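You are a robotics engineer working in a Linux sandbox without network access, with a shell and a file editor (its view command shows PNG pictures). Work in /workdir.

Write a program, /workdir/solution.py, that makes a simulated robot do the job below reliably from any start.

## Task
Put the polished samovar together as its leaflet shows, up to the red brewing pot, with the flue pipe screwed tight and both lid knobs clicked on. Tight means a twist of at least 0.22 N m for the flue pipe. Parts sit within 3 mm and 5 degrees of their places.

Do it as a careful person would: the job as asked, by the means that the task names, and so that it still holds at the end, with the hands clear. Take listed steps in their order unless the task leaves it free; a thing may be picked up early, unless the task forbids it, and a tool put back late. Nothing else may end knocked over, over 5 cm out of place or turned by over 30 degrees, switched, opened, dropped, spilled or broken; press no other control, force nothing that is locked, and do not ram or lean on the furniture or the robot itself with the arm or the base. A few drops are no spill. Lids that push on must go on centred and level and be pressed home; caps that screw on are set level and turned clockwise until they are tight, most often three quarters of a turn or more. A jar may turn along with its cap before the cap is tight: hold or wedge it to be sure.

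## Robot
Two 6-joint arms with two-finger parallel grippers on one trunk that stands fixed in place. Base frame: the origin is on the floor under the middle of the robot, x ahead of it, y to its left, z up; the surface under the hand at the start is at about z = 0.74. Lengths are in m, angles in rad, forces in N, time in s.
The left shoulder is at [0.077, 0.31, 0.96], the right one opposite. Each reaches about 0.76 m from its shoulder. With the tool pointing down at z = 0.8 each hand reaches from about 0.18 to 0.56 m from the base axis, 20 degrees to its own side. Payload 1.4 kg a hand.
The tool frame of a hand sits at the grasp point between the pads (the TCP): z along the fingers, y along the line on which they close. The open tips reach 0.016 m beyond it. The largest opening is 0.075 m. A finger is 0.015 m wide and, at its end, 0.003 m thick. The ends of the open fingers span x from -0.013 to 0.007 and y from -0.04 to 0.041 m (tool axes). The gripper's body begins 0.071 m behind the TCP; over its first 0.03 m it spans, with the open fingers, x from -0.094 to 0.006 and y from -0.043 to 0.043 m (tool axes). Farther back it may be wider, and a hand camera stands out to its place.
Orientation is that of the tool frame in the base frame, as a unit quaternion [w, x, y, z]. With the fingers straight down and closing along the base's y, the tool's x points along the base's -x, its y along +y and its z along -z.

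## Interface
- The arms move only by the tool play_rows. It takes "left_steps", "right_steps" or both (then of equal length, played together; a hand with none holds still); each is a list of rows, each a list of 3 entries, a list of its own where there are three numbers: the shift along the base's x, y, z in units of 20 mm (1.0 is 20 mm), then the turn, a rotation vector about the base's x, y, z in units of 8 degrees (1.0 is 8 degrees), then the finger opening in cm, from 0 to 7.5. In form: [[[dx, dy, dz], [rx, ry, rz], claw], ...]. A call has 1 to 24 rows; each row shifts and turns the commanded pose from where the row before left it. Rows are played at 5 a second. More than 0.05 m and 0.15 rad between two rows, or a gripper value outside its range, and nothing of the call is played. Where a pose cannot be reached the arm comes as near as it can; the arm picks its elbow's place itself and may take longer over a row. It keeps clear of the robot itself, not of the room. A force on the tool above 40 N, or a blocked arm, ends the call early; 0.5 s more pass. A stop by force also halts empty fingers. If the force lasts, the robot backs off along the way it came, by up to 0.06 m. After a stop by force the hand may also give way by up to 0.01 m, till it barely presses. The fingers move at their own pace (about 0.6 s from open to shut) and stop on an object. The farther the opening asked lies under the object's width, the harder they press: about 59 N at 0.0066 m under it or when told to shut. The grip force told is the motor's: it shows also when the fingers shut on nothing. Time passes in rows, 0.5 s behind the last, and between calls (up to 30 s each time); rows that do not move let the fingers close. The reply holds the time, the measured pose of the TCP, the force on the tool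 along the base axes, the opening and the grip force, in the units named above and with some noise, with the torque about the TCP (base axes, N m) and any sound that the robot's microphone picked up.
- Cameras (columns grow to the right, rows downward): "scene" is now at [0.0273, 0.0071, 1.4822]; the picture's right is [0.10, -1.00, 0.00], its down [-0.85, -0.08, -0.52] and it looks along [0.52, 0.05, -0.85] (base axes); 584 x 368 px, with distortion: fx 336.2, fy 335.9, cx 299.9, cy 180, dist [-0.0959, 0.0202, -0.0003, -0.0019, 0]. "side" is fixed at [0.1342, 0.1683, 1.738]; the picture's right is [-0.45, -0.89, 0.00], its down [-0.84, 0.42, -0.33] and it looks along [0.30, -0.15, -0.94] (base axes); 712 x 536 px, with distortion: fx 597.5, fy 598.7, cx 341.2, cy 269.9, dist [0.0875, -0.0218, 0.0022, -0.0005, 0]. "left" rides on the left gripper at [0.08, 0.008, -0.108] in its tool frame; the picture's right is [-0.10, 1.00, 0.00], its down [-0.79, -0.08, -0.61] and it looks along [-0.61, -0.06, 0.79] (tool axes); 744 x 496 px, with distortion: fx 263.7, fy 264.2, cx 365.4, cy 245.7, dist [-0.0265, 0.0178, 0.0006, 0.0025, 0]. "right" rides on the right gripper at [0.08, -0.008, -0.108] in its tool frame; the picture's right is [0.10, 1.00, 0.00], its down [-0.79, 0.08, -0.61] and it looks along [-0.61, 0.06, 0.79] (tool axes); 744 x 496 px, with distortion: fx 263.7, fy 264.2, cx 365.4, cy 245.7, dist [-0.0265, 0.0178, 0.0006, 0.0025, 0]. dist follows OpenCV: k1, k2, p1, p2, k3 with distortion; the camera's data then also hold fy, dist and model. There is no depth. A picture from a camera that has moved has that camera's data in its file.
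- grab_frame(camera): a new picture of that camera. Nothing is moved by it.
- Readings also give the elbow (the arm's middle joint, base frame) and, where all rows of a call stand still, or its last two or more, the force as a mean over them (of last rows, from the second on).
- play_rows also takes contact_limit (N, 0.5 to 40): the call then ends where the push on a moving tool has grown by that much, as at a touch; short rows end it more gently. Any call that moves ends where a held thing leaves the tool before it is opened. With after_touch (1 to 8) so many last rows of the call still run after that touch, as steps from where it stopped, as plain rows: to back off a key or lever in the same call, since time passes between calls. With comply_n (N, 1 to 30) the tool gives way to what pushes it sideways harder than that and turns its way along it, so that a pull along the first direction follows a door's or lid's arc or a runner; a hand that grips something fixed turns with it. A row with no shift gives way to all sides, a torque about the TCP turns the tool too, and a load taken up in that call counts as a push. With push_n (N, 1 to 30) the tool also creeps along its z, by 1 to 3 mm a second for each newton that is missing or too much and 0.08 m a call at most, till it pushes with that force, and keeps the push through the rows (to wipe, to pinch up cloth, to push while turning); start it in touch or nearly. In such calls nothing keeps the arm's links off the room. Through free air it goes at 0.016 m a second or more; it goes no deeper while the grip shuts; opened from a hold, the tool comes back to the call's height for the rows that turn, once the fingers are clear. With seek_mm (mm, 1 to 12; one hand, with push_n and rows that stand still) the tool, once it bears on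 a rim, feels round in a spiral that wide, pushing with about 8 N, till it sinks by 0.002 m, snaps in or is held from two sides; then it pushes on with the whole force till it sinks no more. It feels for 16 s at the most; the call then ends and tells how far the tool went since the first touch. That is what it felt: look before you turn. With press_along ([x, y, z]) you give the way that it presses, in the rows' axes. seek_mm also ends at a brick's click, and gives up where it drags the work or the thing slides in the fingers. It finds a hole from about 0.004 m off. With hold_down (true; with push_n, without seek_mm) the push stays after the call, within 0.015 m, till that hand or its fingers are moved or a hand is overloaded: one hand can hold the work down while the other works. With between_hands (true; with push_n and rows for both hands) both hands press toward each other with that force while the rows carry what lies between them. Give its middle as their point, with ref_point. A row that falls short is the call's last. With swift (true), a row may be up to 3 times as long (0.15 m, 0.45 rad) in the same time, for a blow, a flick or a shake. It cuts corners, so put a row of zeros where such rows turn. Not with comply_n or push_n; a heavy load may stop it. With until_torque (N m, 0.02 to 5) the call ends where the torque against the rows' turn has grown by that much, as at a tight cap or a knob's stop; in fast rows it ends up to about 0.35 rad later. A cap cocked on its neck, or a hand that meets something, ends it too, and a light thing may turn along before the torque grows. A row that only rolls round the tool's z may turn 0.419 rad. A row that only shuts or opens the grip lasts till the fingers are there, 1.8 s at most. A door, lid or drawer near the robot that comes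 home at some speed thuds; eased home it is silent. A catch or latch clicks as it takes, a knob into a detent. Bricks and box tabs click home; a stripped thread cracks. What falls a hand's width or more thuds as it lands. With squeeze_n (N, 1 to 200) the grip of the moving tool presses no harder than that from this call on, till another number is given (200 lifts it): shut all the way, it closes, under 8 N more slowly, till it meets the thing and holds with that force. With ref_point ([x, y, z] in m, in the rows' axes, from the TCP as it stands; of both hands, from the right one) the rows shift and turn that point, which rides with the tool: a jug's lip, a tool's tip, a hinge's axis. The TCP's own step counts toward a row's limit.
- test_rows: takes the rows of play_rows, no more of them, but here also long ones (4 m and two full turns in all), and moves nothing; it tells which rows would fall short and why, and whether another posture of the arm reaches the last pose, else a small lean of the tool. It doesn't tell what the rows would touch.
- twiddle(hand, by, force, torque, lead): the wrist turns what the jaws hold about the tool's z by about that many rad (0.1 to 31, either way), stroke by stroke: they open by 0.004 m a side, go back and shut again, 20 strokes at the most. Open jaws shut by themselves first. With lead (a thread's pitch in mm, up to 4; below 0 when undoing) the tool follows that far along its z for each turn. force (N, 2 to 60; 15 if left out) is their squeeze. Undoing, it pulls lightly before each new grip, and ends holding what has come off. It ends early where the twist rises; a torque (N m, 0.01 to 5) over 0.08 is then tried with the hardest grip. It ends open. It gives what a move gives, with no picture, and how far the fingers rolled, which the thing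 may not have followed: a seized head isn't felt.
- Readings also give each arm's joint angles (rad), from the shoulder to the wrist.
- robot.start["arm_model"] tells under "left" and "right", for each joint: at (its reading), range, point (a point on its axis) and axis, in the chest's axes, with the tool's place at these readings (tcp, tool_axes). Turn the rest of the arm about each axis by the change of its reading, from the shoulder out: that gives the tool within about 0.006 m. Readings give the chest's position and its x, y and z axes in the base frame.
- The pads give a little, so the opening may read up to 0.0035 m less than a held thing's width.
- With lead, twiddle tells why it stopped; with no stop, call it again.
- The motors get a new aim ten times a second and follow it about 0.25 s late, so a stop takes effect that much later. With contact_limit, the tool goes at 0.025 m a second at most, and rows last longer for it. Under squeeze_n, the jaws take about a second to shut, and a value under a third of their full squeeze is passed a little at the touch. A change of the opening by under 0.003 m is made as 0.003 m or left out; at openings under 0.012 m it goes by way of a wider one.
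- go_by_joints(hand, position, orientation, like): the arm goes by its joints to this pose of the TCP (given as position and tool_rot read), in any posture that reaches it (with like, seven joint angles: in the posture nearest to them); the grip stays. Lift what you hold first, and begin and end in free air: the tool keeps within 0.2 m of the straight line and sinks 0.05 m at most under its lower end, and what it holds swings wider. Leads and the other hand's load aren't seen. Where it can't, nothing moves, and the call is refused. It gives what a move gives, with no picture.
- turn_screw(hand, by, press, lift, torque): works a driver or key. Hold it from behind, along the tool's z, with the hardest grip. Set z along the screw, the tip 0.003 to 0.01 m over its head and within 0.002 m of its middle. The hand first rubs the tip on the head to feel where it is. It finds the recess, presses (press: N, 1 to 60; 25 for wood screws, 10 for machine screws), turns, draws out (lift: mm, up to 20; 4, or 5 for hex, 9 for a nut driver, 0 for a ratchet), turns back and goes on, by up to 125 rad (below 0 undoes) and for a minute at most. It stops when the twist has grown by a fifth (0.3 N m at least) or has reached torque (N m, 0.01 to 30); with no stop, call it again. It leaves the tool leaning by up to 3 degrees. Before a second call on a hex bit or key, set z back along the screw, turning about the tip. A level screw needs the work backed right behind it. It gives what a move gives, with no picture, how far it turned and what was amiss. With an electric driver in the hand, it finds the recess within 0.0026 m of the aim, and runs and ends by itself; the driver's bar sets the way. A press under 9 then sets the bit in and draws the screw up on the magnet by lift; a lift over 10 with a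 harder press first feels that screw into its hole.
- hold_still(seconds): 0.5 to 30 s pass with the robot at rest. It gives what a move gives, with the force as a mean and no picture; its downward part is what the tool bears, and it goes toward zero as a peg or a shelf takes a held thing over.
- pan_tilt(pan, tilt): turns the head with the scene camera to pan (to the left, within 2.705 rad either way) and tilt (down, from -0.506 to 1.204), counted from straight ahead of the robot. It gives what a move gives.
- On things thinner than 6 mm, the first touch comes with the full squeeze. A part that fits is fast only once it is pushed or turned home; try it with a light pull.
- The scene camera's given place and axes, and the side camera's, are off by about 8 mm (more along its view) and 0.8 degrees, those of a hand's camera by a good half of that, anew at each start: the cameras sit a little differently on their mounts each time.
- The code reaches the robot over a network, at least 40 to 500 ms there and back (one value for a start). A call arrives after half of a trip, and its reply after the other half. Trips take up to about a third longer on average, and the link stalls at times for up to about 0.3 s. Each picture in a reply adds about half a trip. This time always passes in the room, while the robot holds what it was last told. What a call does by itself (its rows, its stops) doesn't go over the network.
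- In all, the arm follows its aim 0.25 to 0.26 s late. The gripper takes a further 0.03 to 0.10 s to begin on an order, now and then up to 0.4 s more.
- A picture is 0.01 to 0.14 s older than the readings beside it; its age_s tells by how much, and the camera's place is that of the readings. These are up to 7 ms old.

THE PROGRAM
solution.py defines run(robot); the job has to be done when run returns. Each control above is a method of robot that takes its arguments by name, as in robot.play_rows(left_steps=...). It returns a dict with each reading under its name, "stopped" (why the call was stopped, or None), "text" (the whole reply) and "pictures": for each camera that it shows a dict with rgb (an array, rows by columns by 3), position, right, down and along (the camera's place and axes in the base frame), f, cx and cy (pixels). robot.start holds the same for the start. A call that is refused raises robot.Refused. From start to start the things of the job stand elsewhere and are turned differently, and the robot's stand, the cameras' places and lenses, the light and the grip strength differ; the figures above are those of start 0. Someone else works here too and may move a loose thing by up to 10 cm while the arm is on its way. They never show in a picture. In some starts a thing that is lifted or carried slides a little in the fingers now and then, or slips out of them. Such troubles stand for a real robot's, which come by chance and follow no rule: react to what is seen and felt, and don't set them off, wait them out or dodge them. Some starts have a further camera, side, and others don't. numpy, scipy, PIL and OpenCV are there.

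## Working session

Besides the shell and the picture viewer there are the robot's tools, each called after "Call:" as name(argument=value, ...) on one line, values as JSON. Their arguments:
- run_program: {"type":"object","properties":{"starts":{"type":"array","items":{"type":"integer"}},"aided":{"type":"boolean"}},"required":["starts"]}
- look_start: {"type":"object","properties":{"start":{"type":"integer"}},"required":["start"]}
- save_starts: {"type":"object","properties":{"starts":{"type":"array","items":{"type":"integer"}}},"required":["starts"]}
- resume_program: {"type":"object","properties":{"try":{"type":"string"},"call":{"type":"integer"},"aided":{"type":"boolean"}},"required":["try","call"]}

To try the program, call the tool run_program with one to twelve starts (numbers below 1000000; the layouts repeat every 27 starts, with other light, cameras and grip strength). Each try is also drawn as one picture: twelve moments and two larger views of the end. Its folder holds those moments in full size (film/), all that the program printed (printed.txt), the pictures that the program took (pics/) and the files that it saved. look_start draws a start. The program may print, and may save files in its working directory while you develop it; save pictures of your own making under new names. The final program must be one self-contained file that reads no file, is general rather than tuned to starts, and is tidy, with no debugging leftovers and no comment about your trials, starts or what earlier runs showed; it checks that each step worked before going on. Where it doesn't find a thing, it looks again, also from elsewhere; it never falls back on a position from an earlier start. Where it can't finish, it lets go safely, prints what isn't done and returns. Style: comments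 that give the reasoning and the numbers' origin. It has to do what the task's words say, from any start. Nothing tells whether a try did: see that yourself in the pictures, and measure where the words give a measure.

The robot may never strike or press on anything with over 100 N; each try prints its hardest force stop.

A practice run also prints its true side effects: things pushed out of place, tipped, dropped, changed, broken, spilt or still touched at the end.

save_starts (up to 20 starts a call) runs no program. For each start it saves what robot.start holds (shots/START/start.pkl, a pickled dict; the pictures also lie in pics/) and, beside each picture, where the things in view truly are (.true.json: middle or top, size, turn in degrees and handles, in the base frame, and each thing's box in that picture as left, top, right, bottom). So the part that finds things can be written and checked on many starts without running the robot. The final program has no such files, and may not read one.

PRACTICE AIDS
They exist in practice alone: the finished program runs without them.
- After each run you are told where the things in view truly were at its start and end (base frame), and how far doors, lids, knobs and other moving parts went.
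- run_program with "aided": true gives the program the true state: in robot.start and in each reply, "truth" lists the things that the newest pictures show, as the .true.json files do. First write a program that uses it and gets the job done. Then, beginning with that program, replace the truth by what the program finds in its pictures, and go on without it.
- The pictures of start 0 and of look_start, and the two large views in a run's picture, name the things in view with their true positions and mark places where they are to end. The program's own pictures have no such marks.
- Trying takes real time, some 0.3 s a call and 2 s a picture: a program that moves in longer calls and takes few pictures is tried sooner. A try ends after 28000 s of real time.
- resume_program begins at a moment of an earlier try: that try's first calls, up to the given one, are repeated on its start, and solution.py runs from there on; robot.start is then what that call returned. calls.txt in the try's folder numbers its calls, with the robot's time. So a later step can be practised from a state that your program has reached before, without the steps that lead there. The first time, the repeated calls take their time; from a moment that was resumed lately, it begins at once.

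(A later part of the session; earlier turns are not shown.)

Call:
run_program(starts=[129,130,131,132,133,134,135,136,137,138,139,140])

```text
start 129: the program ran to its end; ended at 1264 s after 789 calls; force stops 0; side effects: none; picture: runs/045_start129/film.png
truly, at the start (base frame, m): samovar foot middle [0.524, 0.014, 0.776], turned -19.0 degrees; vent ring middle [0.339, 0.033, 0.752], turned 152.0 degrees; samovar urn middle [0.486, 0.205, 0.796], turned -90.0 degrees; tap key middle [0.713, -0.37, 0.767], turned 103.0 degrees; samovar handle middle [0.642, -0.206, 0.757], turned -85.0 degrees; samovar handle middle [0.647, -0.266, 0.757], turned -85.0 degrees; samovar lid middle [0.481, -0.192, 0.753], turned -103.0 degrees; samovar crown middle [0.36, -0.173, 0.754], turned 3.0 degrees; red brewing pot middle [0.329, -0.343, 0.769], turned 108.0 degrees; brewing pot lid middle [0.437, -0.387, 0.754], turned 101.0 degrees; flue pipe middle [0.601, 0.197, 0.757], turned 74.0 degrees; lid knob middle [0.336, -0.242, 0.749], turned -133.0 degrees; lid knob middle [0.416, 0.073, 0.749], turned -169.0 degrees; large gear middle [0.365, 0.605, 0.764], turned -90.0 degrees; gear cover middle [0.475, 0.57, 0.754], turned -90.0 degrees; paddle beater middle [0.605, 0.5, 0.809], turned -90.0 degrees
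truly, at the end (base frame, m): samovar foot middle [0.351, 0.025, 0.776], turned -43.0 degrees; vent ring middle [0.35, 0.025, 0.782], turned -99.0 degrees; samovar urn middle [0.331, 0.004, 0.843], turned -43.0 degrees; tap key middle [0.292, -0.037, 0.841], turned 138.0 degrees; samovar handle middle [0.409, -0.03, 0.877], turned -43.0 degrees; samovar handle middle [0.291, 0.08, 0.877], turned -43.0 degrees; samovar lid middle [0.351, 0.026, 0.906], turned -42.0 degrees; samovar crown middle [0.35, 0.026, 0.933], turned 5.0 degrees; red brewing pot middle [0.35, 0.025, 0.97], turned -42.0 degrees; brewing pot lid middle [0.35, 0.026, 1.006], turned 164.0 degrees; flue pipe middle [0.351, 0.025, 0.866], turned 157.0 degrees; lid knob middle [0.384, -0.004, 0.916], turned -117.0 degrees; lid knob middle [0.319, 0.055, 0.916], turned 152.0 degrees; large gear middle [0.365, 0.605, 0.764], turned -90.0 degrees; gear cover middle [0.475, 0.57, 0.754], turned -90.0 degrees

start 130: the program ran to its end; ended at 1149 s after 749 calls; force stops 0; side effects: none; picture: runs/045_start130/film.png
truly, at the start (base frame, m): samovar foot middle [0.507, 0.097, 0.776], turned 45.0 degrees; vent ring middle [0.281, 0.335, 0.752], turned -84.0 degrees; samovar urn middle [0.429, 0.312, 0.796], turned -93.0 degrees; tap key middle [0.467, -0.289, 0.767], turned -164.0 degrees; samovar handle middle [0.554, -0.117, 0.757], turned -88.0 degrees; samovar handle middle [0.556, -0.177, 0.757], turned -88.0 degrees; samovar lid middle [0.44, -0.065, 0.753], turned -90.0 degrees; samovar crown middle [0.279, -0.087, 0.754], turned 179.0 degrees; red brewing pot middle [0.293, -0.199, 0.769], turned 28.0 degrees; brewing pot lid middle [0.303, -0.005, 0.754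], turned 161.0 degrees; flue pipe middle [0.586, 0.274, 0.757], turned -89.0 degrees; lid knob middle [0.343, 0.181, 0.749], turned 102.0 degrees; lid knob middle [0.33, 0.09, 0.749], turned 6.0 degrees; polishing holder middle [0.554, -0.116, 0.753], turned -88.0 degrees
truly, at the end (base frame, m): samovar foot middle [0.346, 0.045, 0.776], turned 19.0 degrees; vent ring middle [0.347, 0.045, 0.782], turned -125.0 degrees; samovar urn middle [0.328, 0.022, 0.843], turned -40.0 degrees; tap key middle [0.292, -0.021, 0.841], turned -40.0 degrees; samovar handle middle [0.408, -0.008, 0.877], turned -41.0 degrees; samovar handle middle [0.285, 0.097, 0.877], turned -40.0 degrees; samovar lid middle [0.347, 0.045, 0.906], turned 140.0 degrees; samovar crown middle [0.347, 0.045, 0.933], turned -146.0 degrees; red brewing pot middle [0.346, 0.046, 0.97], turned -40.0 degrees; brewing pot lid middle [0.345, 0.046, 1.006], turned -150.0 degrees; flue pipe middle [0.346, 0.045, 0.866], turned -12.0 degrees; lid knob middle [0.313, 0.074, 0.916], turned 12.0 degrees; large gear middle [0.315, 0.705, 0.764], turned -90.0 degrees; gear cover middle [0.425, 0.67, 0.754], turned -90.0 degrees

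start 131: the program ran to its end; ended at 1355 s after 1006 calls; force stops 0; side effects: none; picture: runs/045_start131/film.png
truly, at the start (base frame, m): samovar foot middle [0.47, 0.116, 0.776], turned -78.0 degrees; vent ring middle [0.552, 0.384, 0.752], turned -116.0 degrees; samovar urn middle [0.352, 0.34, 0.796], turned -155.0 degrees; tap key middle [0.601, -0.253, 0.767], turned -152.0 degrees; samovar handle middle [0.555, -0.119, 0.757], turned -90.0 degrees; samovar handle middle [0.555, -0.179, 0.757], turned -90.0 degrees; samovar lid middle [0.438, -0.036, 0.753], turned -93.0 degrees; samovar crown middle [0.313, 0.107, 0.754], turned 179.0 degrees; red brewing pot middle [0.312, -0.216, 0.769], turned -12.0 degrees; brewing pot lid middle [0.723, -0.139, 0.754], turned -179.0 degrees; flue pipe middle [0.605, 0.172, 0.757], turned -81.0 degrees; lid knob middle [0.555, 0.28, 0.749], turned -35.0 degrees; lid knob middle [0.297, 0.18, 0.749], turned 43.0 degrees; polishing holder middle [0.555, -0.118, 0.753], turned -90.0 degrees
truly, at the end (base frame, m): samovar foot middle [0.323, 0.03, 0.776], turned -99.0 degrees; vent ring middle [0.323, 0.03, 0.782], turned -155.0 degrees; samovar urn middle [0.305, 0.008, 0.843], turned -39.0 degrees; tap key middle [0.271, -0.037, 0.841], turned -44.0 degrees; samovar handle middle [0.386, -0.02, 0.877], turned -39.0 degrees; samovar handle middle [0.26, 0.081, 0.877], turned -38.0 degrees; samovar lid middle [0.323, 0.03, 0.906], turned -38.0 degrees; samovar crown middle [0.322, 0.03, 0.933], turned 140.0 degrees; red brewing pot middle [0.323, 0.03, 0.97], turned -39.0 degrees; brewing pot lid middle [0.324, 0.03, 1.006], turned -142.0 degrees; flue pipe middle [0.323, 0.03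, 0.866], turned -53.0 degrees; lid knob middle [0.357, 0.002, 0.916], turned -74.0 degrees; lid knob middle [0.288, 0.057, 0.916], turned 19.0 degrees; large gear middle [0.315, 0.705, 0.764], turned -90.0 degrees; gear cover middle [0.425, 0.67, 0.754], turned -90.0 degrees
Trying again: the foot has been moved

start 132: the program ran to its end; ended at 1192 s after 680 calls; force stops 0; side effects: none; picture: runs/045_start132/film.png
truly, at the start (base frame, m): samovar foot middle [0.476, 0.137, 0.776], turned 166.0 degrees; vent ring middle [0.225, 0.222, 0.752], turned 150.0 degrees; samovar urn middle [0.456, 0.342, 0.796], turned -97.0 degrees; tap key middle [0.442, -0.271, 0.767], turned -178.0 degrees; samovar handle middle [0.511, -0.165, 0.757], turned -93.0 degrees; samovar handle middle [0.509, -0.225, 0.757], turned -93.0 degrees; samovar lid middle [0.393, -0.067, 0.753], turned -87.0 degrees; samovar crown middle [0.24, 0.074, 0.754], turned -60.0 degrees; red brewing pot middle [0.25, -0.17, 0.769], turned 100.0 degrees; brewing pot lid middle [0.386, -0.234, 0.754], turned -174.0 degrees; flue pipe middle [0.308, 0.373, 0.757], turned -94.0 degrees; lid knob middle [0.34, -0.159, 0.749], turned -80.0 degrees; lid knob middle [0.369, 0.152, 0.749], turned -93.0 degrees; polishing holder middle [0.511, -0.164, 0.753], turned -93.0 degrees; samovar leaflet middle [0.675, 0.131, 0.873], turned -92.0 degrees
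truly, at the end (base frame, m): samovar foot middle [0.339, 0.055, 0.776], turned 141.0 degrees; vent ring middle [0.34, 0.055, 0.782], turned 108.0 degrees; samovar urn middle [0.321, 0.033, 0.843], turned -41.0 degrees; tap key middle [0.283, -0.01, 0.841], turned 138.0 degrees; samovar handle middle [0.4, 0.001, 0.877], turned -41.0 degrees; samovar handle middle [0.279, 0.108, 0.877], turned -41.0 degrees; samovar lid middle [0.34, 0.055, 0.906], turned -41.0 degrees; samovar crown middle [0.34, 0.055, 0.933], turned -86.0 degrees; red brewing pot middle [0.34, 0.056, 0.97], turned -41.0 degrees; brewing pot lid middle [0.34, 0.056, 1.006], turned 176.0 degrees; flue pipe middle [0.339, 0.055, 0.866], turned 123.0 degrees; lid knob middle [0.306, 0.084, 0.916], turned -43.0 degrees; large gear middle [0.265, 0.705, 0.764], turned -90.0 degrees; gear cover middle [0.375, 0.67, 0.754], turned -90.0 degrees; paddle beater middle [0.505, 0.6, 0.809], turned -90.0 degrees; paddle beater middle [0.505, 0.68, 0.809], turned -90.0 degrees

start 133: the program ran to its end; ended at 1488 s after 847 calls; force stops 0; side effects: none; picture: runs/045_start133/film.png
truly, at the start (base frame, m): samovar foot middle [0.492, 0.136, 0.776], turned -89.0 degrees; vent ring middle [0.337, 0.347, 0.752], turned 113.0 degrees; samovar urn middle [0.509, 0.339, 0.796], turned 12.0 degrees; tap key middle [0.658, 0.281, 0.767], turned 127.0 degrees; samovar handle middle [0.619, -0.08, 0.757], turned -101.0 degrees; samovar handle middle [0.607, -0.139, 0.757], turned -101.0 degrees; samovar lid middle [0.454, -0.003, 0.753], turned -91.0 degrees; samovar crown middle [0.337, 0.053, 0.754], turned -76.0 degrees; red brewing pot middle [0.394, -0.16, 0.769], turned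 -107.0 degrees; brewing pot lid middle [0.638, 0.169, 0.754], turned 134.0 degrees; flue pipe middle [0.297, 0.252, 0.757], turned -11.0 degrees; lid knob middle [0.388, 0.189, 0.749], turned 63.0 degrees; lid knob middle [0.316, 0.165, 0.749], turned 98.0 degrees; polishing holder middle [0.619, -0.08, 0.753], turned -101.0 degrees
truly, at the end (base frame, m): samovar foot middle [0.35, 0.029, 0.776], turned -103.0 degrees; vent ring middle [0.349, 0.03, 0.782], turned -73.0 degrees; samovar urn middle [0.329, 0.009, 0.843], turned -42.0 degrees; tap key middle [0.29, -0.033, 0.841], turned 139.0 degrees; samovar handle middle [0.409, -0.024, 0.877], turned -42.0 degrees; samovar handle middle [0.289, 0.085, 0.877], turned -42.0 degrees; samovar lid middle [0.349, 0.03, 0.906], turned -41.0 degrees; samovar crown middle [0.35, 0.029, 0.933], turned -88.0 degrees; red brewing pot middle [0.349, 0.029, 0.97], turned -42.0 degrees; brewing pot lid middle [0.35, 0.029, 1.006], turned 108.0 degrees; flue pipe middle [0.35, 0.029, 0.866], turned -130.0 degrees; lid knob middle [0.382, 0.001, 0.916], turned 35.0 degrees; lid knob middle [0.316, 0.059, 0.916], turned 41.0 degrees; large gear middle [0.365, 0.755, 0.764], turned -90.0 degrees

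start 134: the program ran to its end; ended at 1114 s after 803 calls; force stops 0; side effects: none; picture: runs/045_start134/film.png
truly, at the start (base frame, m): samovar foot middle [0.452, -0.064, 0.776], turned 95.0 degrees; vent ring middle [0.307, 0.092, 0.752], turned -17.0 degrees; samovar urn middle [0.519, 0.235, 0.796], turned 164.0 degrees; tap key middle [0.626, 0.088, 0.767], turned -87.0 degrees; samovar handle middle [0.574, -0.3, 0.757], turned -79.0 degrees; samovar handle middle [0.586, -0.359, 0.757], turned -79.0 degrees; samovar lid middle [0.442, -0.226, 0.753], turned -87.0 degrees; samovar crown middle [0.408, 0.066, 0.754], turned -149.0 degrees; red brewing pot middle [0.3, -0.227, 0.769], turned 175.0 degrees; brewing pot lid middle [0.31, 0.019, 0.754], turned 2.0 degrees; flue pipe middle [0.575, 0.006, 0.757], turned 99.0 degrees; lid knob middle [0.606, -0.117, 0.749], turned 148.0 degrees; lid knob middle [0.261, 0.154, 0.749], turned -114.0 degrees; polishing holder middle [0.574, -0.299, 0.753], turned -79.0 degrees; paddle beater middle [0.555, 0.45, 0.809], turned -90.0 degrees
truly, at the end (base frame, m): samovar foot middle [0.316, 0.017, 0.776], turned 140.0 degrees; vent ring middle [0.316, 0.017, 0.782], turned -13.0 degrees; samovar urn middle [0.298, -0.005, 0.843], turned -40.0 degrees; tap key middle [0.262, -0.049, 0.841], turned 141.0 degrees; samovar handle middle [0.379, -0.035, 0.877], turned -40.0 degrees; samovar handle middle [0.254, 0.069, 0.877], turned -40.0 degrees; samovar lid middle [0.316, 0.018, 0.906], turned -39.0 degrees; samovar crown middle [0.316, 0.018, 0.933], turned -112.0 degrees; red brewing pot middle [0.316, 0.018, 0.97], turned -40.0 degrees; brewing pot lid middle [0.316, 0.018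, 1.006], turned -21.0 degrees; flue pipe middle [0.316, 0.017, 0.866], turned 98.0 degrees; lid knob middle [0.35, -0.01, 0.916], turned -116.0 degrees; lid knob middle [0.282, 0.046, 0.916], turned -63.0 degrees; large gear middle [0.315, 0.555, 0.764], turned -90.0 degrees; gear cover middle [0.425, 0.52, 0.754], turned -90.0 degrees

start 135: the program ran to its end; ended at 1091 s after 783 calls; force stops 0; side effects: none; picture: runs/045_start135/film.png
truly, at the start (base frame, m): samovar foot middle [0.468, 0.079, 0.776], turned -87.0 degrees; vent ring middle [0.314, 0.321, 0.752], turned -174.0 degrees; samovar urn middle [0.468, 0.327, 0.796], turned 89.0 degrees; tap key middle [0.534, -0.236, 0.767], turned -174.0 degrees; samovar handle middle [0.614, -0.128, 0.757], turned -82.0 degrees; samovar handle middle [0.622, -0.187, 0.757], turned -82.0 degrees; samovar lid middle [0.477, -0.068, 0.753], turned -88.0 degrees; samovar crown middle [0.341, 0.108, 0.754], turned 119.0 degrees; red brewing pot middle [0.349, -0.198, 0.769], turned -78.0 degrees; brewing pot lid middle [0.443, -0.225, 0.754], turned -106.0 degrees; flue pipe middle [0.618, 0.058, 0.757], turned -62.0 degrees; lid knob middle [0.603, 0.169, 0.749], turned 15.0 degrees; lid knob middle [0.476, 0.206, 0.749], turned -122.0 degrees; polishing holder middle [0.614, -0.127, 0.753], turned -82.0 degrees
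truly, at the end (base frame, m): samovar foot middle [0.344, 0.031, 0.776], turned -102.0 degrees; vent ring middle [0.343, 0.031, 0.782], turned -68.0 degrees; samovar urn middle [0.323, 0.011, 0.843], turned -43.0 degrees; tap key middle [0.284, -0.03, 0.841], turned 137.0 degrees; samovar handle middle [0.402, -0.022, 0.877], turned -43.0 degrees; samovar handle middle [0.282, 0.087, 0.877], turned -43.0 degrees; samovar lid middle [0.343, 0.032, 0.906], turned -43.0 degrees; samovar crown middle [0.343, 0.031, 0.933], turned 89.0 degrees; red brewing pot middle [0.344, 0.031, 0.97], turned -44.0 degrees; brewing pot lid middle [0.343, 0.03, 1.006], turned -60.0 degrees; flue pipe middle [0.344, 0.031, 0.866], turned -121.0 degrees; lid knob middle [0.375, 0.002, 0.916], turned -13.0 degrees; lid knob middle [0.311, 0.061, 0.916], turned -151.0 degrees; large gear middle [0.365, 0.705, 0.764], turned -90.0 degrees; gear cover middle [0.475, 0.67, 0.754], turned -90.0 degrees
Trying again: stopped in row 12 (left hand): the held thing left the tool; the commanded pose is now the measured one
Trying again: stopped in row 7 (left hand): the held thing left the tool; the commanded pose is now the measured one

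start 136: the program ran to its end; ended at 1141 s after 793 calls; force stops 0; side effects: none; picture: runs/045_start136/film.png
truly, at the start (base frame, m): samovar foot middle [0.461, 0.005, 0.776], turned -21.0 degrees; vent ring middle [0.341, 0.15, 0.752], turned 63.0 degrees; samovar urn middle [0.334, 0.301, 0.796], turned -93.0 degrees; tap key middle [0.357, -0.394, 0.767], turned 20.0 degrees; samovar handle middle [0.533, -0.199, 0.757], turned -92.0 degrees; samovar handle middle [0.531, -0.259, 0.757], turned -92.0 degrees; samovar lid middle [0.365, -0.159, 0.753], turned -92.0 degrees; samovar crown middle [0.231, -0.134, 0.754], turned -60.0 degrees; red brewing pot middle [0.285, -0.331, 0.769], turned -87.0 degrees; brewing pot lid middle [0.446, -0.343, 0.754], turned 114.0 degrees; flue pipe middle [0.283, 0.024, 0.757], turned -166.0 degrees; lid knob middle [0.464, 0.161, 0.749], turned 129.0 degrees; lid knob middle [0.444, -0.285, 0.749], turned -92.0 degrees; polishing holder middle [0.533, -0.199, 0.753], turned -92.0 degrees
truly, at the end (base frame, m): samovar foot middle [0.338, 0.025, 0.776], turned -41.0 degrees; vent ring middle [0.338, 0.025, 0.782], turned 81.0 degrees; samovar urn middle [0.319, 0.004, 0.843], turned -41.0 degrees; tap key middle [0.281, -0.039, 0.841], turned 139.0 degrees; samovar handle middle [0.398, -0.028, 0.877], turned -41.0 degrees; samovar handle middle [0.276, 0.079, 0.877], turned -41.0 degrees; samovar lid middle [0.337, 0.025, 0.906], turned -42.0 degrees; samovar crown middle [0.337, 0.025, 0.933], turned -134.0 degrees; red brewing pot middle [0.337, 0.025, 0.97], turned -41.0 degrees; brewing pot lid middle [0.337, 0.026, 1.006], turned 177.0 degrees; flue pipe middle [0.338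, 0.025, 0.866], turned -32.0 degrees; lid knob middle [0.304, 0.054, 0.916], turned 103.0 degrees; lid knob middle [0.37, -0.005, 0.916], turned -104.0 degrees; large gear middle [0.265, 0.605, 0.764], turned -90.0 degrees; gear cover middle [0.375, 0.57, 0.754], turned -90.0 degrees; paddle beater middle [0.505, 0.58, 0.809], turned -90.0 degrees
Trying again: the lid is not where it was seen
Trying again: the left hand falls short

start 137: the program ran to its end; ended at 1046 s after 754 calls; force stops 0; side effects: none; picture: runs/045_start137/film.png
truly, at the start (base frame, m): samovar foot middle [0.458, 0.075, 0.776], turned -159.0 degrees; vent ring middle [0.616, 0.136, 0.752], turned 127.0 degrees; samovar urn middle [0.415, 0.338, 0.796], turned -75.0 degrees; tap key middle [0.666, 0.05, 0.767], turned 163.0 degrees; samovar handle middle [0.628, -0.144, 0.757], turned -97.0 degrees; samovar handle middle [0.62, -0.203, 0.757], turned -97.0 degrees; samovar lid middle [0.494, -0.148, 0.753], turned -92.0 degrees; samovar crown middle [0.311, -0.011, 0.754], turned -118.0 degrees; red brewing pot middle [0.344, -0.146, 0.769], turned -59.0 degrees; brewing pot lid middle [0.41, -0.255, 0.754], turned 90.0 degrees; flue pipe middle [0.626, 0.308, 0.757], turned -10.0 degrees; lid knob middle [0.606, 0.035, 0.749], turned -149.0 degrees; lid knob middle [0.336, 0.179, 0.749], turned -113.0 degrees; polishing holder middle [0.628, -0.143, 0.753], turned -97.0 degrees
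truly, at the end (base frame, m): samovar foot middle [0.348, 0.036, 0.776], turned -161.0 degrees; vent ring middle [0.348, 0.036, 0.782], turned 101.0 degrees; samovar urn middle [0.329, 0.014, 0.843], turned -41.0 degrees; tap key middle [0.291, -0.029, 0.841], turned -41.0 degrees; samovar handle middle [0.408, -0.017, 0.877], turned -41.0 degrees; samovar handle middle [0.287, 0.09, 0.877], turned -41.0 degrees; samovar lid middle [0.348, 0.036, 0.906], turned -41.0 degrees; samovar crown middle [0.347, 0.035, 0.933], turned -70.0 degrees; red brewing pot middle [0.347, 0.034, 0.97], turned -41.0 degrees; brewing pot lid middle [0.347, 0.035, 1.006], turned 168.0 degrees; flue pipe middle [0.348, 0.036, 0.866], turned -104.0 degrees; lid knob middle [0.381, 0.007, 0.916], turned -161.0 degrees; lid knob middle [0.314, 0.064, 0.916], turned -140.0 degrees; large gear middle [0.365, 0.705, 0.764], turned -90.0 degrees

start 138: the program ran to its end; ended at 561 s after 329 calls; force stops 0; side effects: sv flue is still touched; picture: runs/045_start138/film.png
truly, at the start (base frame, m): samovar foot middle [0.481, 0.178, 0.776], turned 138.0 degrees; vent ring middle [0.337, 0.138, 0.752], turned 67.0 degrees; samovar urn middle [0.371, 0.367, 0.796], turned -13.0 degrees; tap key middle [0.385, 0.067, 0.767], turned -4.0 degrees; samovar handle middle [0.684, 0.186, 0.757], turned -40.0 degrees; samovar handle middle [0.729, 0.147, 0.757], turned -40.0 degrees; samovar lid middle [0.599, 0.081, 0.753], turned -50.0 degrees; samovar crown middle [0.447, 0.023, 0.754], turned -45.0 degrees; red brewing pot middle [0.566, -0.116, 0.769], turned -24.0 degrees; brewing pot lid middle [0.685, 0.007, 0.754], turned 112.0 degrees; flue pipe middle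 [0.221, 0.24, 0.757], turned -71.0 degrees; lid knob middle [0.542, 0.321, 0.749], turned -94.0 degrees; lid knob middle [0.527, 0.429, 0.749], turned 122.0 degrees
truly, at the end (base frame, m): samovar foot middle [0.373, 0.112, 0.776], turned 119.0 degrees; vent ring middle [0.373, 0.112, 0.782], turned 67.0 degrees; samovar urn middle [0.347, 0.127, 0.843], turned -121.0 degrees; tap key middle [0.428, 0.286, 0.767], turned 0.0 degrees; samovar handle middle [0.684, 0.186, 0.757], turned -40.0 degrees; samovar handle middle [0.729, 0.147, 0.757], turned -40.0 degrees; samovar lid middle [0.599, 0.081, 0.753], turned -50.0 degrees; samovar crown middle [0.368, 0.545, 0.754], turned 16.0 degrees; red brewing pot middle [0.566, -0.116, 0.769], turned -24.0 degrees; brewing pot lid middle [0.685, 0.007, 0.754], turned 112.0 degrees; flue pipe middle [0.315, 0.226, 0.778], turned 111.0 degrees; lid knob middle [0.542, 0.321, 0.749], turned -94.0 degrees; lid knob middle [0.527, 0.429, 0.749], turned 122.0 degrees; paddle beater middle [0.216, 0.64, 0.809], turned -45.0 degrees; beater holder middle [0.188, 0.668, 0.792], turned -45.0 degrees; gear cover middle [0.074, 0.597, 0.754], turned -45.0 degrees
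Trying again: the right hand falls short
Trying again: the right hand falls short
Trying again: the right hand falls short
Trying again: the right hand falls short
Trying again: the right hand falls short
Trying again: the right hand falls short
Trying again: the right hand falls short
Trying again: the right hand falls short
Giving up: too many setbacks. Not fitted: the lid, the brewing pot, the crown, the flue pipe, the brewing pot lid, the tap key, the lid knob, the lid knob, the handle, the handle.

start 139: the program ran to its end; ended at 1319 s after 751 calls; force stops 0; side effects: none; picture: runs/045_start139/film.png
truly, at the start (base frame, m): samovar foot middle [0.453, -0.009, 0.776], turned -92.0 degrees; vent ring middle [0.312, -0.005, 0.752], turned 21.0 degrees; samovar urn middle [0.45, 0.284, 0.796], turned -156.0 degrees; tap key middle [0.555, 0.013, 0.767], turned -128.0 degrees; samovar handle middle [0.565, -0.223, 0.757], turned -93.0 degrees; samovar handle middle [0.562, -0.283, 0.757], turned -93.0 degrees; samovar lid middle [0.427, -0.156, 0.753], turned -80.0 degrees; samovar crown middle [0.295, -0.094, 0.754], turned 77.0 degrees; red brewing pot middle [0.268, -0.258, 0.769], turned 138.0 degrees; brewing pot lid middle [0.477, -0.323, 0.754], turned -145.0 degrees; flue pipe middle [0.442, 0.105, 0.757], turned 3.0 degrees; lid knob middle [0.281, 0.181, 0.749], turned -43.0 degrees; lid knob middle [0.606, -0.053, 0.749], turned -31.0 degrees; polishing holder middle [0.565, -0.222, 0.753], turned -93.0 degrees
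truly, at the end (base frame, m): samovar foot middle [0.339, 0.019, 0.776], turned -102.0 degrees; vent ring middle [0.339, 0.02, 0.782], turned 25.0 degrees; samovar urn middle [0.319, -0.002, 0.843], turned -41.0 degrees; tap key middle [0.282, -0.046, 0.841], turned -41.0 degrees; samovar handle middle [0.399, -0.033, 0.877], turned -41.0 degrees; samovar handle middle [0.276, 0.072, 0.877], turned -40.0 degrees; samovar lid middle [0.339, 0.019, 0.906], turned -40.0 degrees; samovar crown middle [0.338, 0.018, 0.933], turned 51.0 degrees; red brewing pot middle [0.338, 0.018, 0.97], turned -40.0 degrees; brewing pot lid middle [0.338, 0.019, 1.006], turned -95.0 degrees; flue pipe middle [0.339, 0.019, 0.866], turned -84.0 degrees; lid knob middle [0.305, 0.048, 0.916], turned 6.0 degrees; lid knob middle [0.372, -0.009, 0.916], turned -42.0 degrees; large gear middle [0.315, 0.605, 0.764], turned -90.0 degrees; gear cover middle [0.425, 0.57, 0.754], turned -90.0 degrees
Trying again: stopped in row 8 (left hand): the arm was blocked; the commanded pose is now the measured one

start 140: the program ran to its end; ended at 1111 s after 795 calls; force stops 0; side effects: none; picture: runs/045_start140/film.png
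truly, at the start (base frame, m): samovar foot middle [0.52, 0.092, 0.776], turned 119.0 degrees; vent ring middle [0.32, 0.18, 0.752], turned -90.0 degrees; samovar urn middle [0.51, 0.322, 0.796], turned -173.0 degrees; tap key middle [0.296, -0.103, 0.767], turned 49.0 degrees; samovar handle middle [0.575, -0.14, 0.757], turned -73.0 degrees; samovar handle middle [0.593, -0.197, 0.757], turned -73.0 degrees; samovar lid middle [0.401, -0.135, 0.753], turned -85.0 degrees; samovar crown middle [0.288, 0.008, 0.754], turned 120.0 degrees; red brewing pot middle [0.318, -0.274, 0.769], turned -156.0 degrees; brewing pot lid middle [0.498, -0.288, 0.754], turned 102.0 degrees; flue pipe middle [0.355, 0.113, 0.757], turned 168.0 degrees; lid knob middle [0.258, 0.223, 0.749], turned -98.0 degrees; lid knob middle [0.462, -0.034, 0.749], turned 49.0 degrees; polishing holder middle [0.575, -0.139, 0.753], turned -73.0 degrees
truly, at the end (base frame, m): samovar foot middle [0.335, 0.016, 0.776], turned 72.0 degrees; vent ring middle [0.335, 0.015, 0.782], turned -36.0 degrees; samovar urn middle [0.322, -0.01, 0.843], turned -26.0 degrees; tap key middle [0.298, -0.061, 0.841], turned -25.0 degrees; samovar handle middle [0.407, -0.02, 0.877], turned -26.0 degrees; samovar handle middle [0.261, 0.051, 0.877], turned -26.0 degrees; samovar lid middle [0.336, 0.016, 0.906], turned -25.0 degrees; samovar crown middle [0.336, 0.016, 0.933], turned 154.0 degrees; red brewing pot middle [0.335, 0.017, 0.97], turned -26.0 degrees; brewing pot lid middle [0.336, 0.017, 1.006], turned 151.0 degrees; flue pipe middle [0.335, 0.016, 0.866], turned 152.0 degrees; lid knob middle [0.296, 0.035, 0.916], turned 176.0 degrees; lid knob middle [0.376, -0.003, 0.916], turned -8.0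 degrees; large gear middle [0.315, 0.655, 0.764], turned -90.0 degrees; gear cover middle [0.425, 0.62, 0.754], turned -90.0 degrees
Trying again: the foot is not where it was seen
```

```bash
cd /workdir
ls runs/045_start138 runs/045_start138/pics | head -20; tail -75 runs/045_start138/calls.txt | awk '{printf "%s:%s ",$1,substr($4,1,4)}'
```

```text
runs/045_start138:
calls.txt
film
film.png
pics
printed.txt
solution.py

runs/045_start138/pics:
000_left.json
000_left.png
000_right.json
000_right.png
000_scene.json
000_scene.png
000_side.json
000_side.png
005_scene.json
005_scene.png
008_left.json
253:play 254:play 255:play 256:play 257:play 258:play 259:play 260:play 261:grab 262:grab 263:grab 264:play 265:play 266:play 267:go_b 268:play 269:play 270:play 271:grab 272:play 273:grab 274:play 275:play 276:grab 277:play 278:play 279:play 280:play 281:play 282:grab 283:play 284:play 285:grab 286:grab 287:play 288:play 289:grab 290:hold 291:grab 292:grab 293:play 294:play 295:go_b 296:play 297:play 298:play 299:go_b 300:play 301:play 302:go_b 303:play 304:play 305:go_b 306:play 307:play 308:go_b 309:play 310:play 311:go_b 312:play 313:play 314:go_b 315:play 316:play 317:go_b 318:play 319:play 320:go_b 321:play 322:play 323:go_b 324:play 325:play 326:play 327:play 
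```

View /workdir/runs/045_start138/film.png

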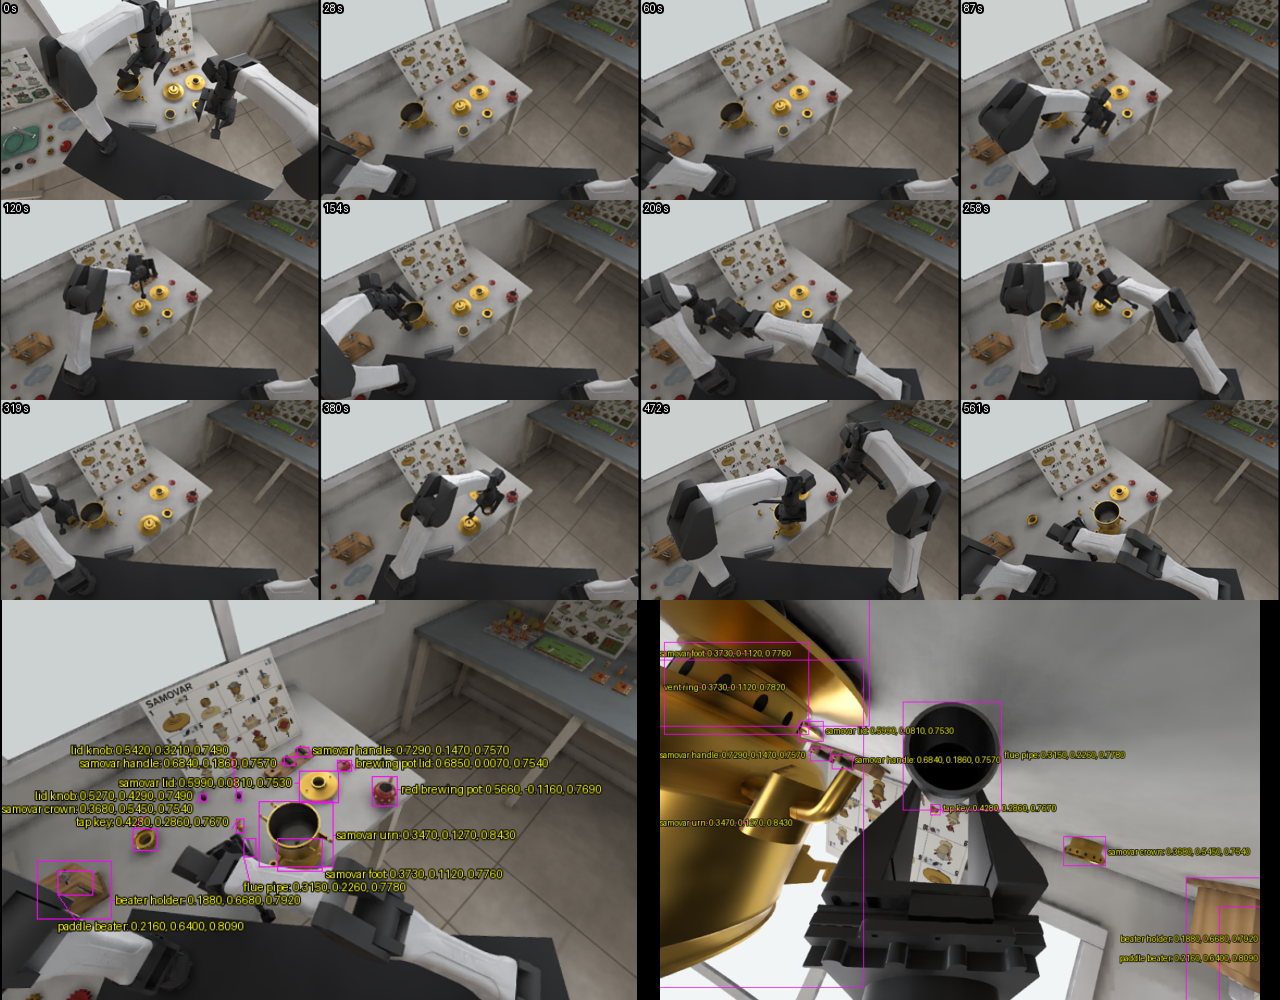

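```bash
cd /workdir && ls && cat runs/045_start138/printed.txt | head -60 && sed -n 270,330p runs/045_start138/calls.txt | cut -c1-260 && wc -l src/*.py
```

```text
exp
pics
runs
shots
solution.py
src
start0
sub.py
tmp
tools
Trying again: the right hand falls short
Trying again: the right hand falls short
Trying again: the right hand falls short
Trying again: the right hand falls short
Trying again: the right hand falls short
Trying again: the right hand falls short
Trying again: the right hand falls short
Trying again: the right hand falls short
Giving up: too many setbacks. Not fitted: the lid, the brewing pot, the crown, the flue pipe, the brewing pot lid, the tap key, the lid knob, the lid knob, the handle, the handle.
270 490.6 s play_rows
271 490.9 s grab_frame
272 493.3 s play_rows
273 493.5 s grab_frame
274 494.9 s play_rows
275 496.2 s play_rows
276 496.5 s grab_frame
277 498.9 s play_rows
278 500.1 s play_rows
279 501.2 s play_rows
280 502.4 s play_rows
281 504.9 s play_rows
282 505.2 s grab_frame
283 510.8 s play_rows
284 514.7 s play_rows
285 514.9 s grab_frame
286 515.3 s grab_frame
287 516.8 s play_rows
288 517.7 s play_rows
289 518.0 s grab_frame
290 519.6 s hold_still
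291 519.8 s grab_frame
292 520.2 s grab_frame
293 522.0 s play_rows
294 524.2 s play_rows
295 525.2 s go_by_joints
296 526.1 s play_rows
297 530.0 s play_rows
298 532.0 s play_rows
299 533.0 s go_by_joints
300 533.9 s play_rows
301 535.3 s play_rows
302 536.2 s go_by_joints
303 537.2 s play_rows
304 538.5 s play_rows
305 539.5 s go_by_joints
306 540.5 s play_rows
307 541.6 s play_rows
308 542.6 s go_by_joints
309 543.5 s play_rows
310 544.5 s play_rows
311 545.5 s go_by_joints
312 546.4 s play_rows
313 547.4 s play_rows
314 548.3 s go_by_joints
315 549.3 s play_rows
316 550.3 s play_rows
317 551.2 s go_by_joints
318 552.2 s play_rows
319 553.1 s play_rows
320 554.1 s go_by_joints
321 555.0 s play_rows
322 556.0 s play_rows
323 556.9 s go_by_joints
324 557.9 s play_rows
325 558.9 s play_rows
326 560.1 s play_rows
327 561.0 s play_rows
   122 src/a_math.py
   216 src/b_solid.py
   108 src/c_arm.py
   107 src/d_shapes.py
   203 src/e_picture.py
   290 src/f_world.py
   143 src/g_motion.py
   167 src/h_parts.py
   255 src/i_space.py
   166 src/j_a_search.py
   158 src/j_eyes.py
   224 src/k_work.py
    85 src/l_survey.py
   363 src/m_job.py
  2607 total
```

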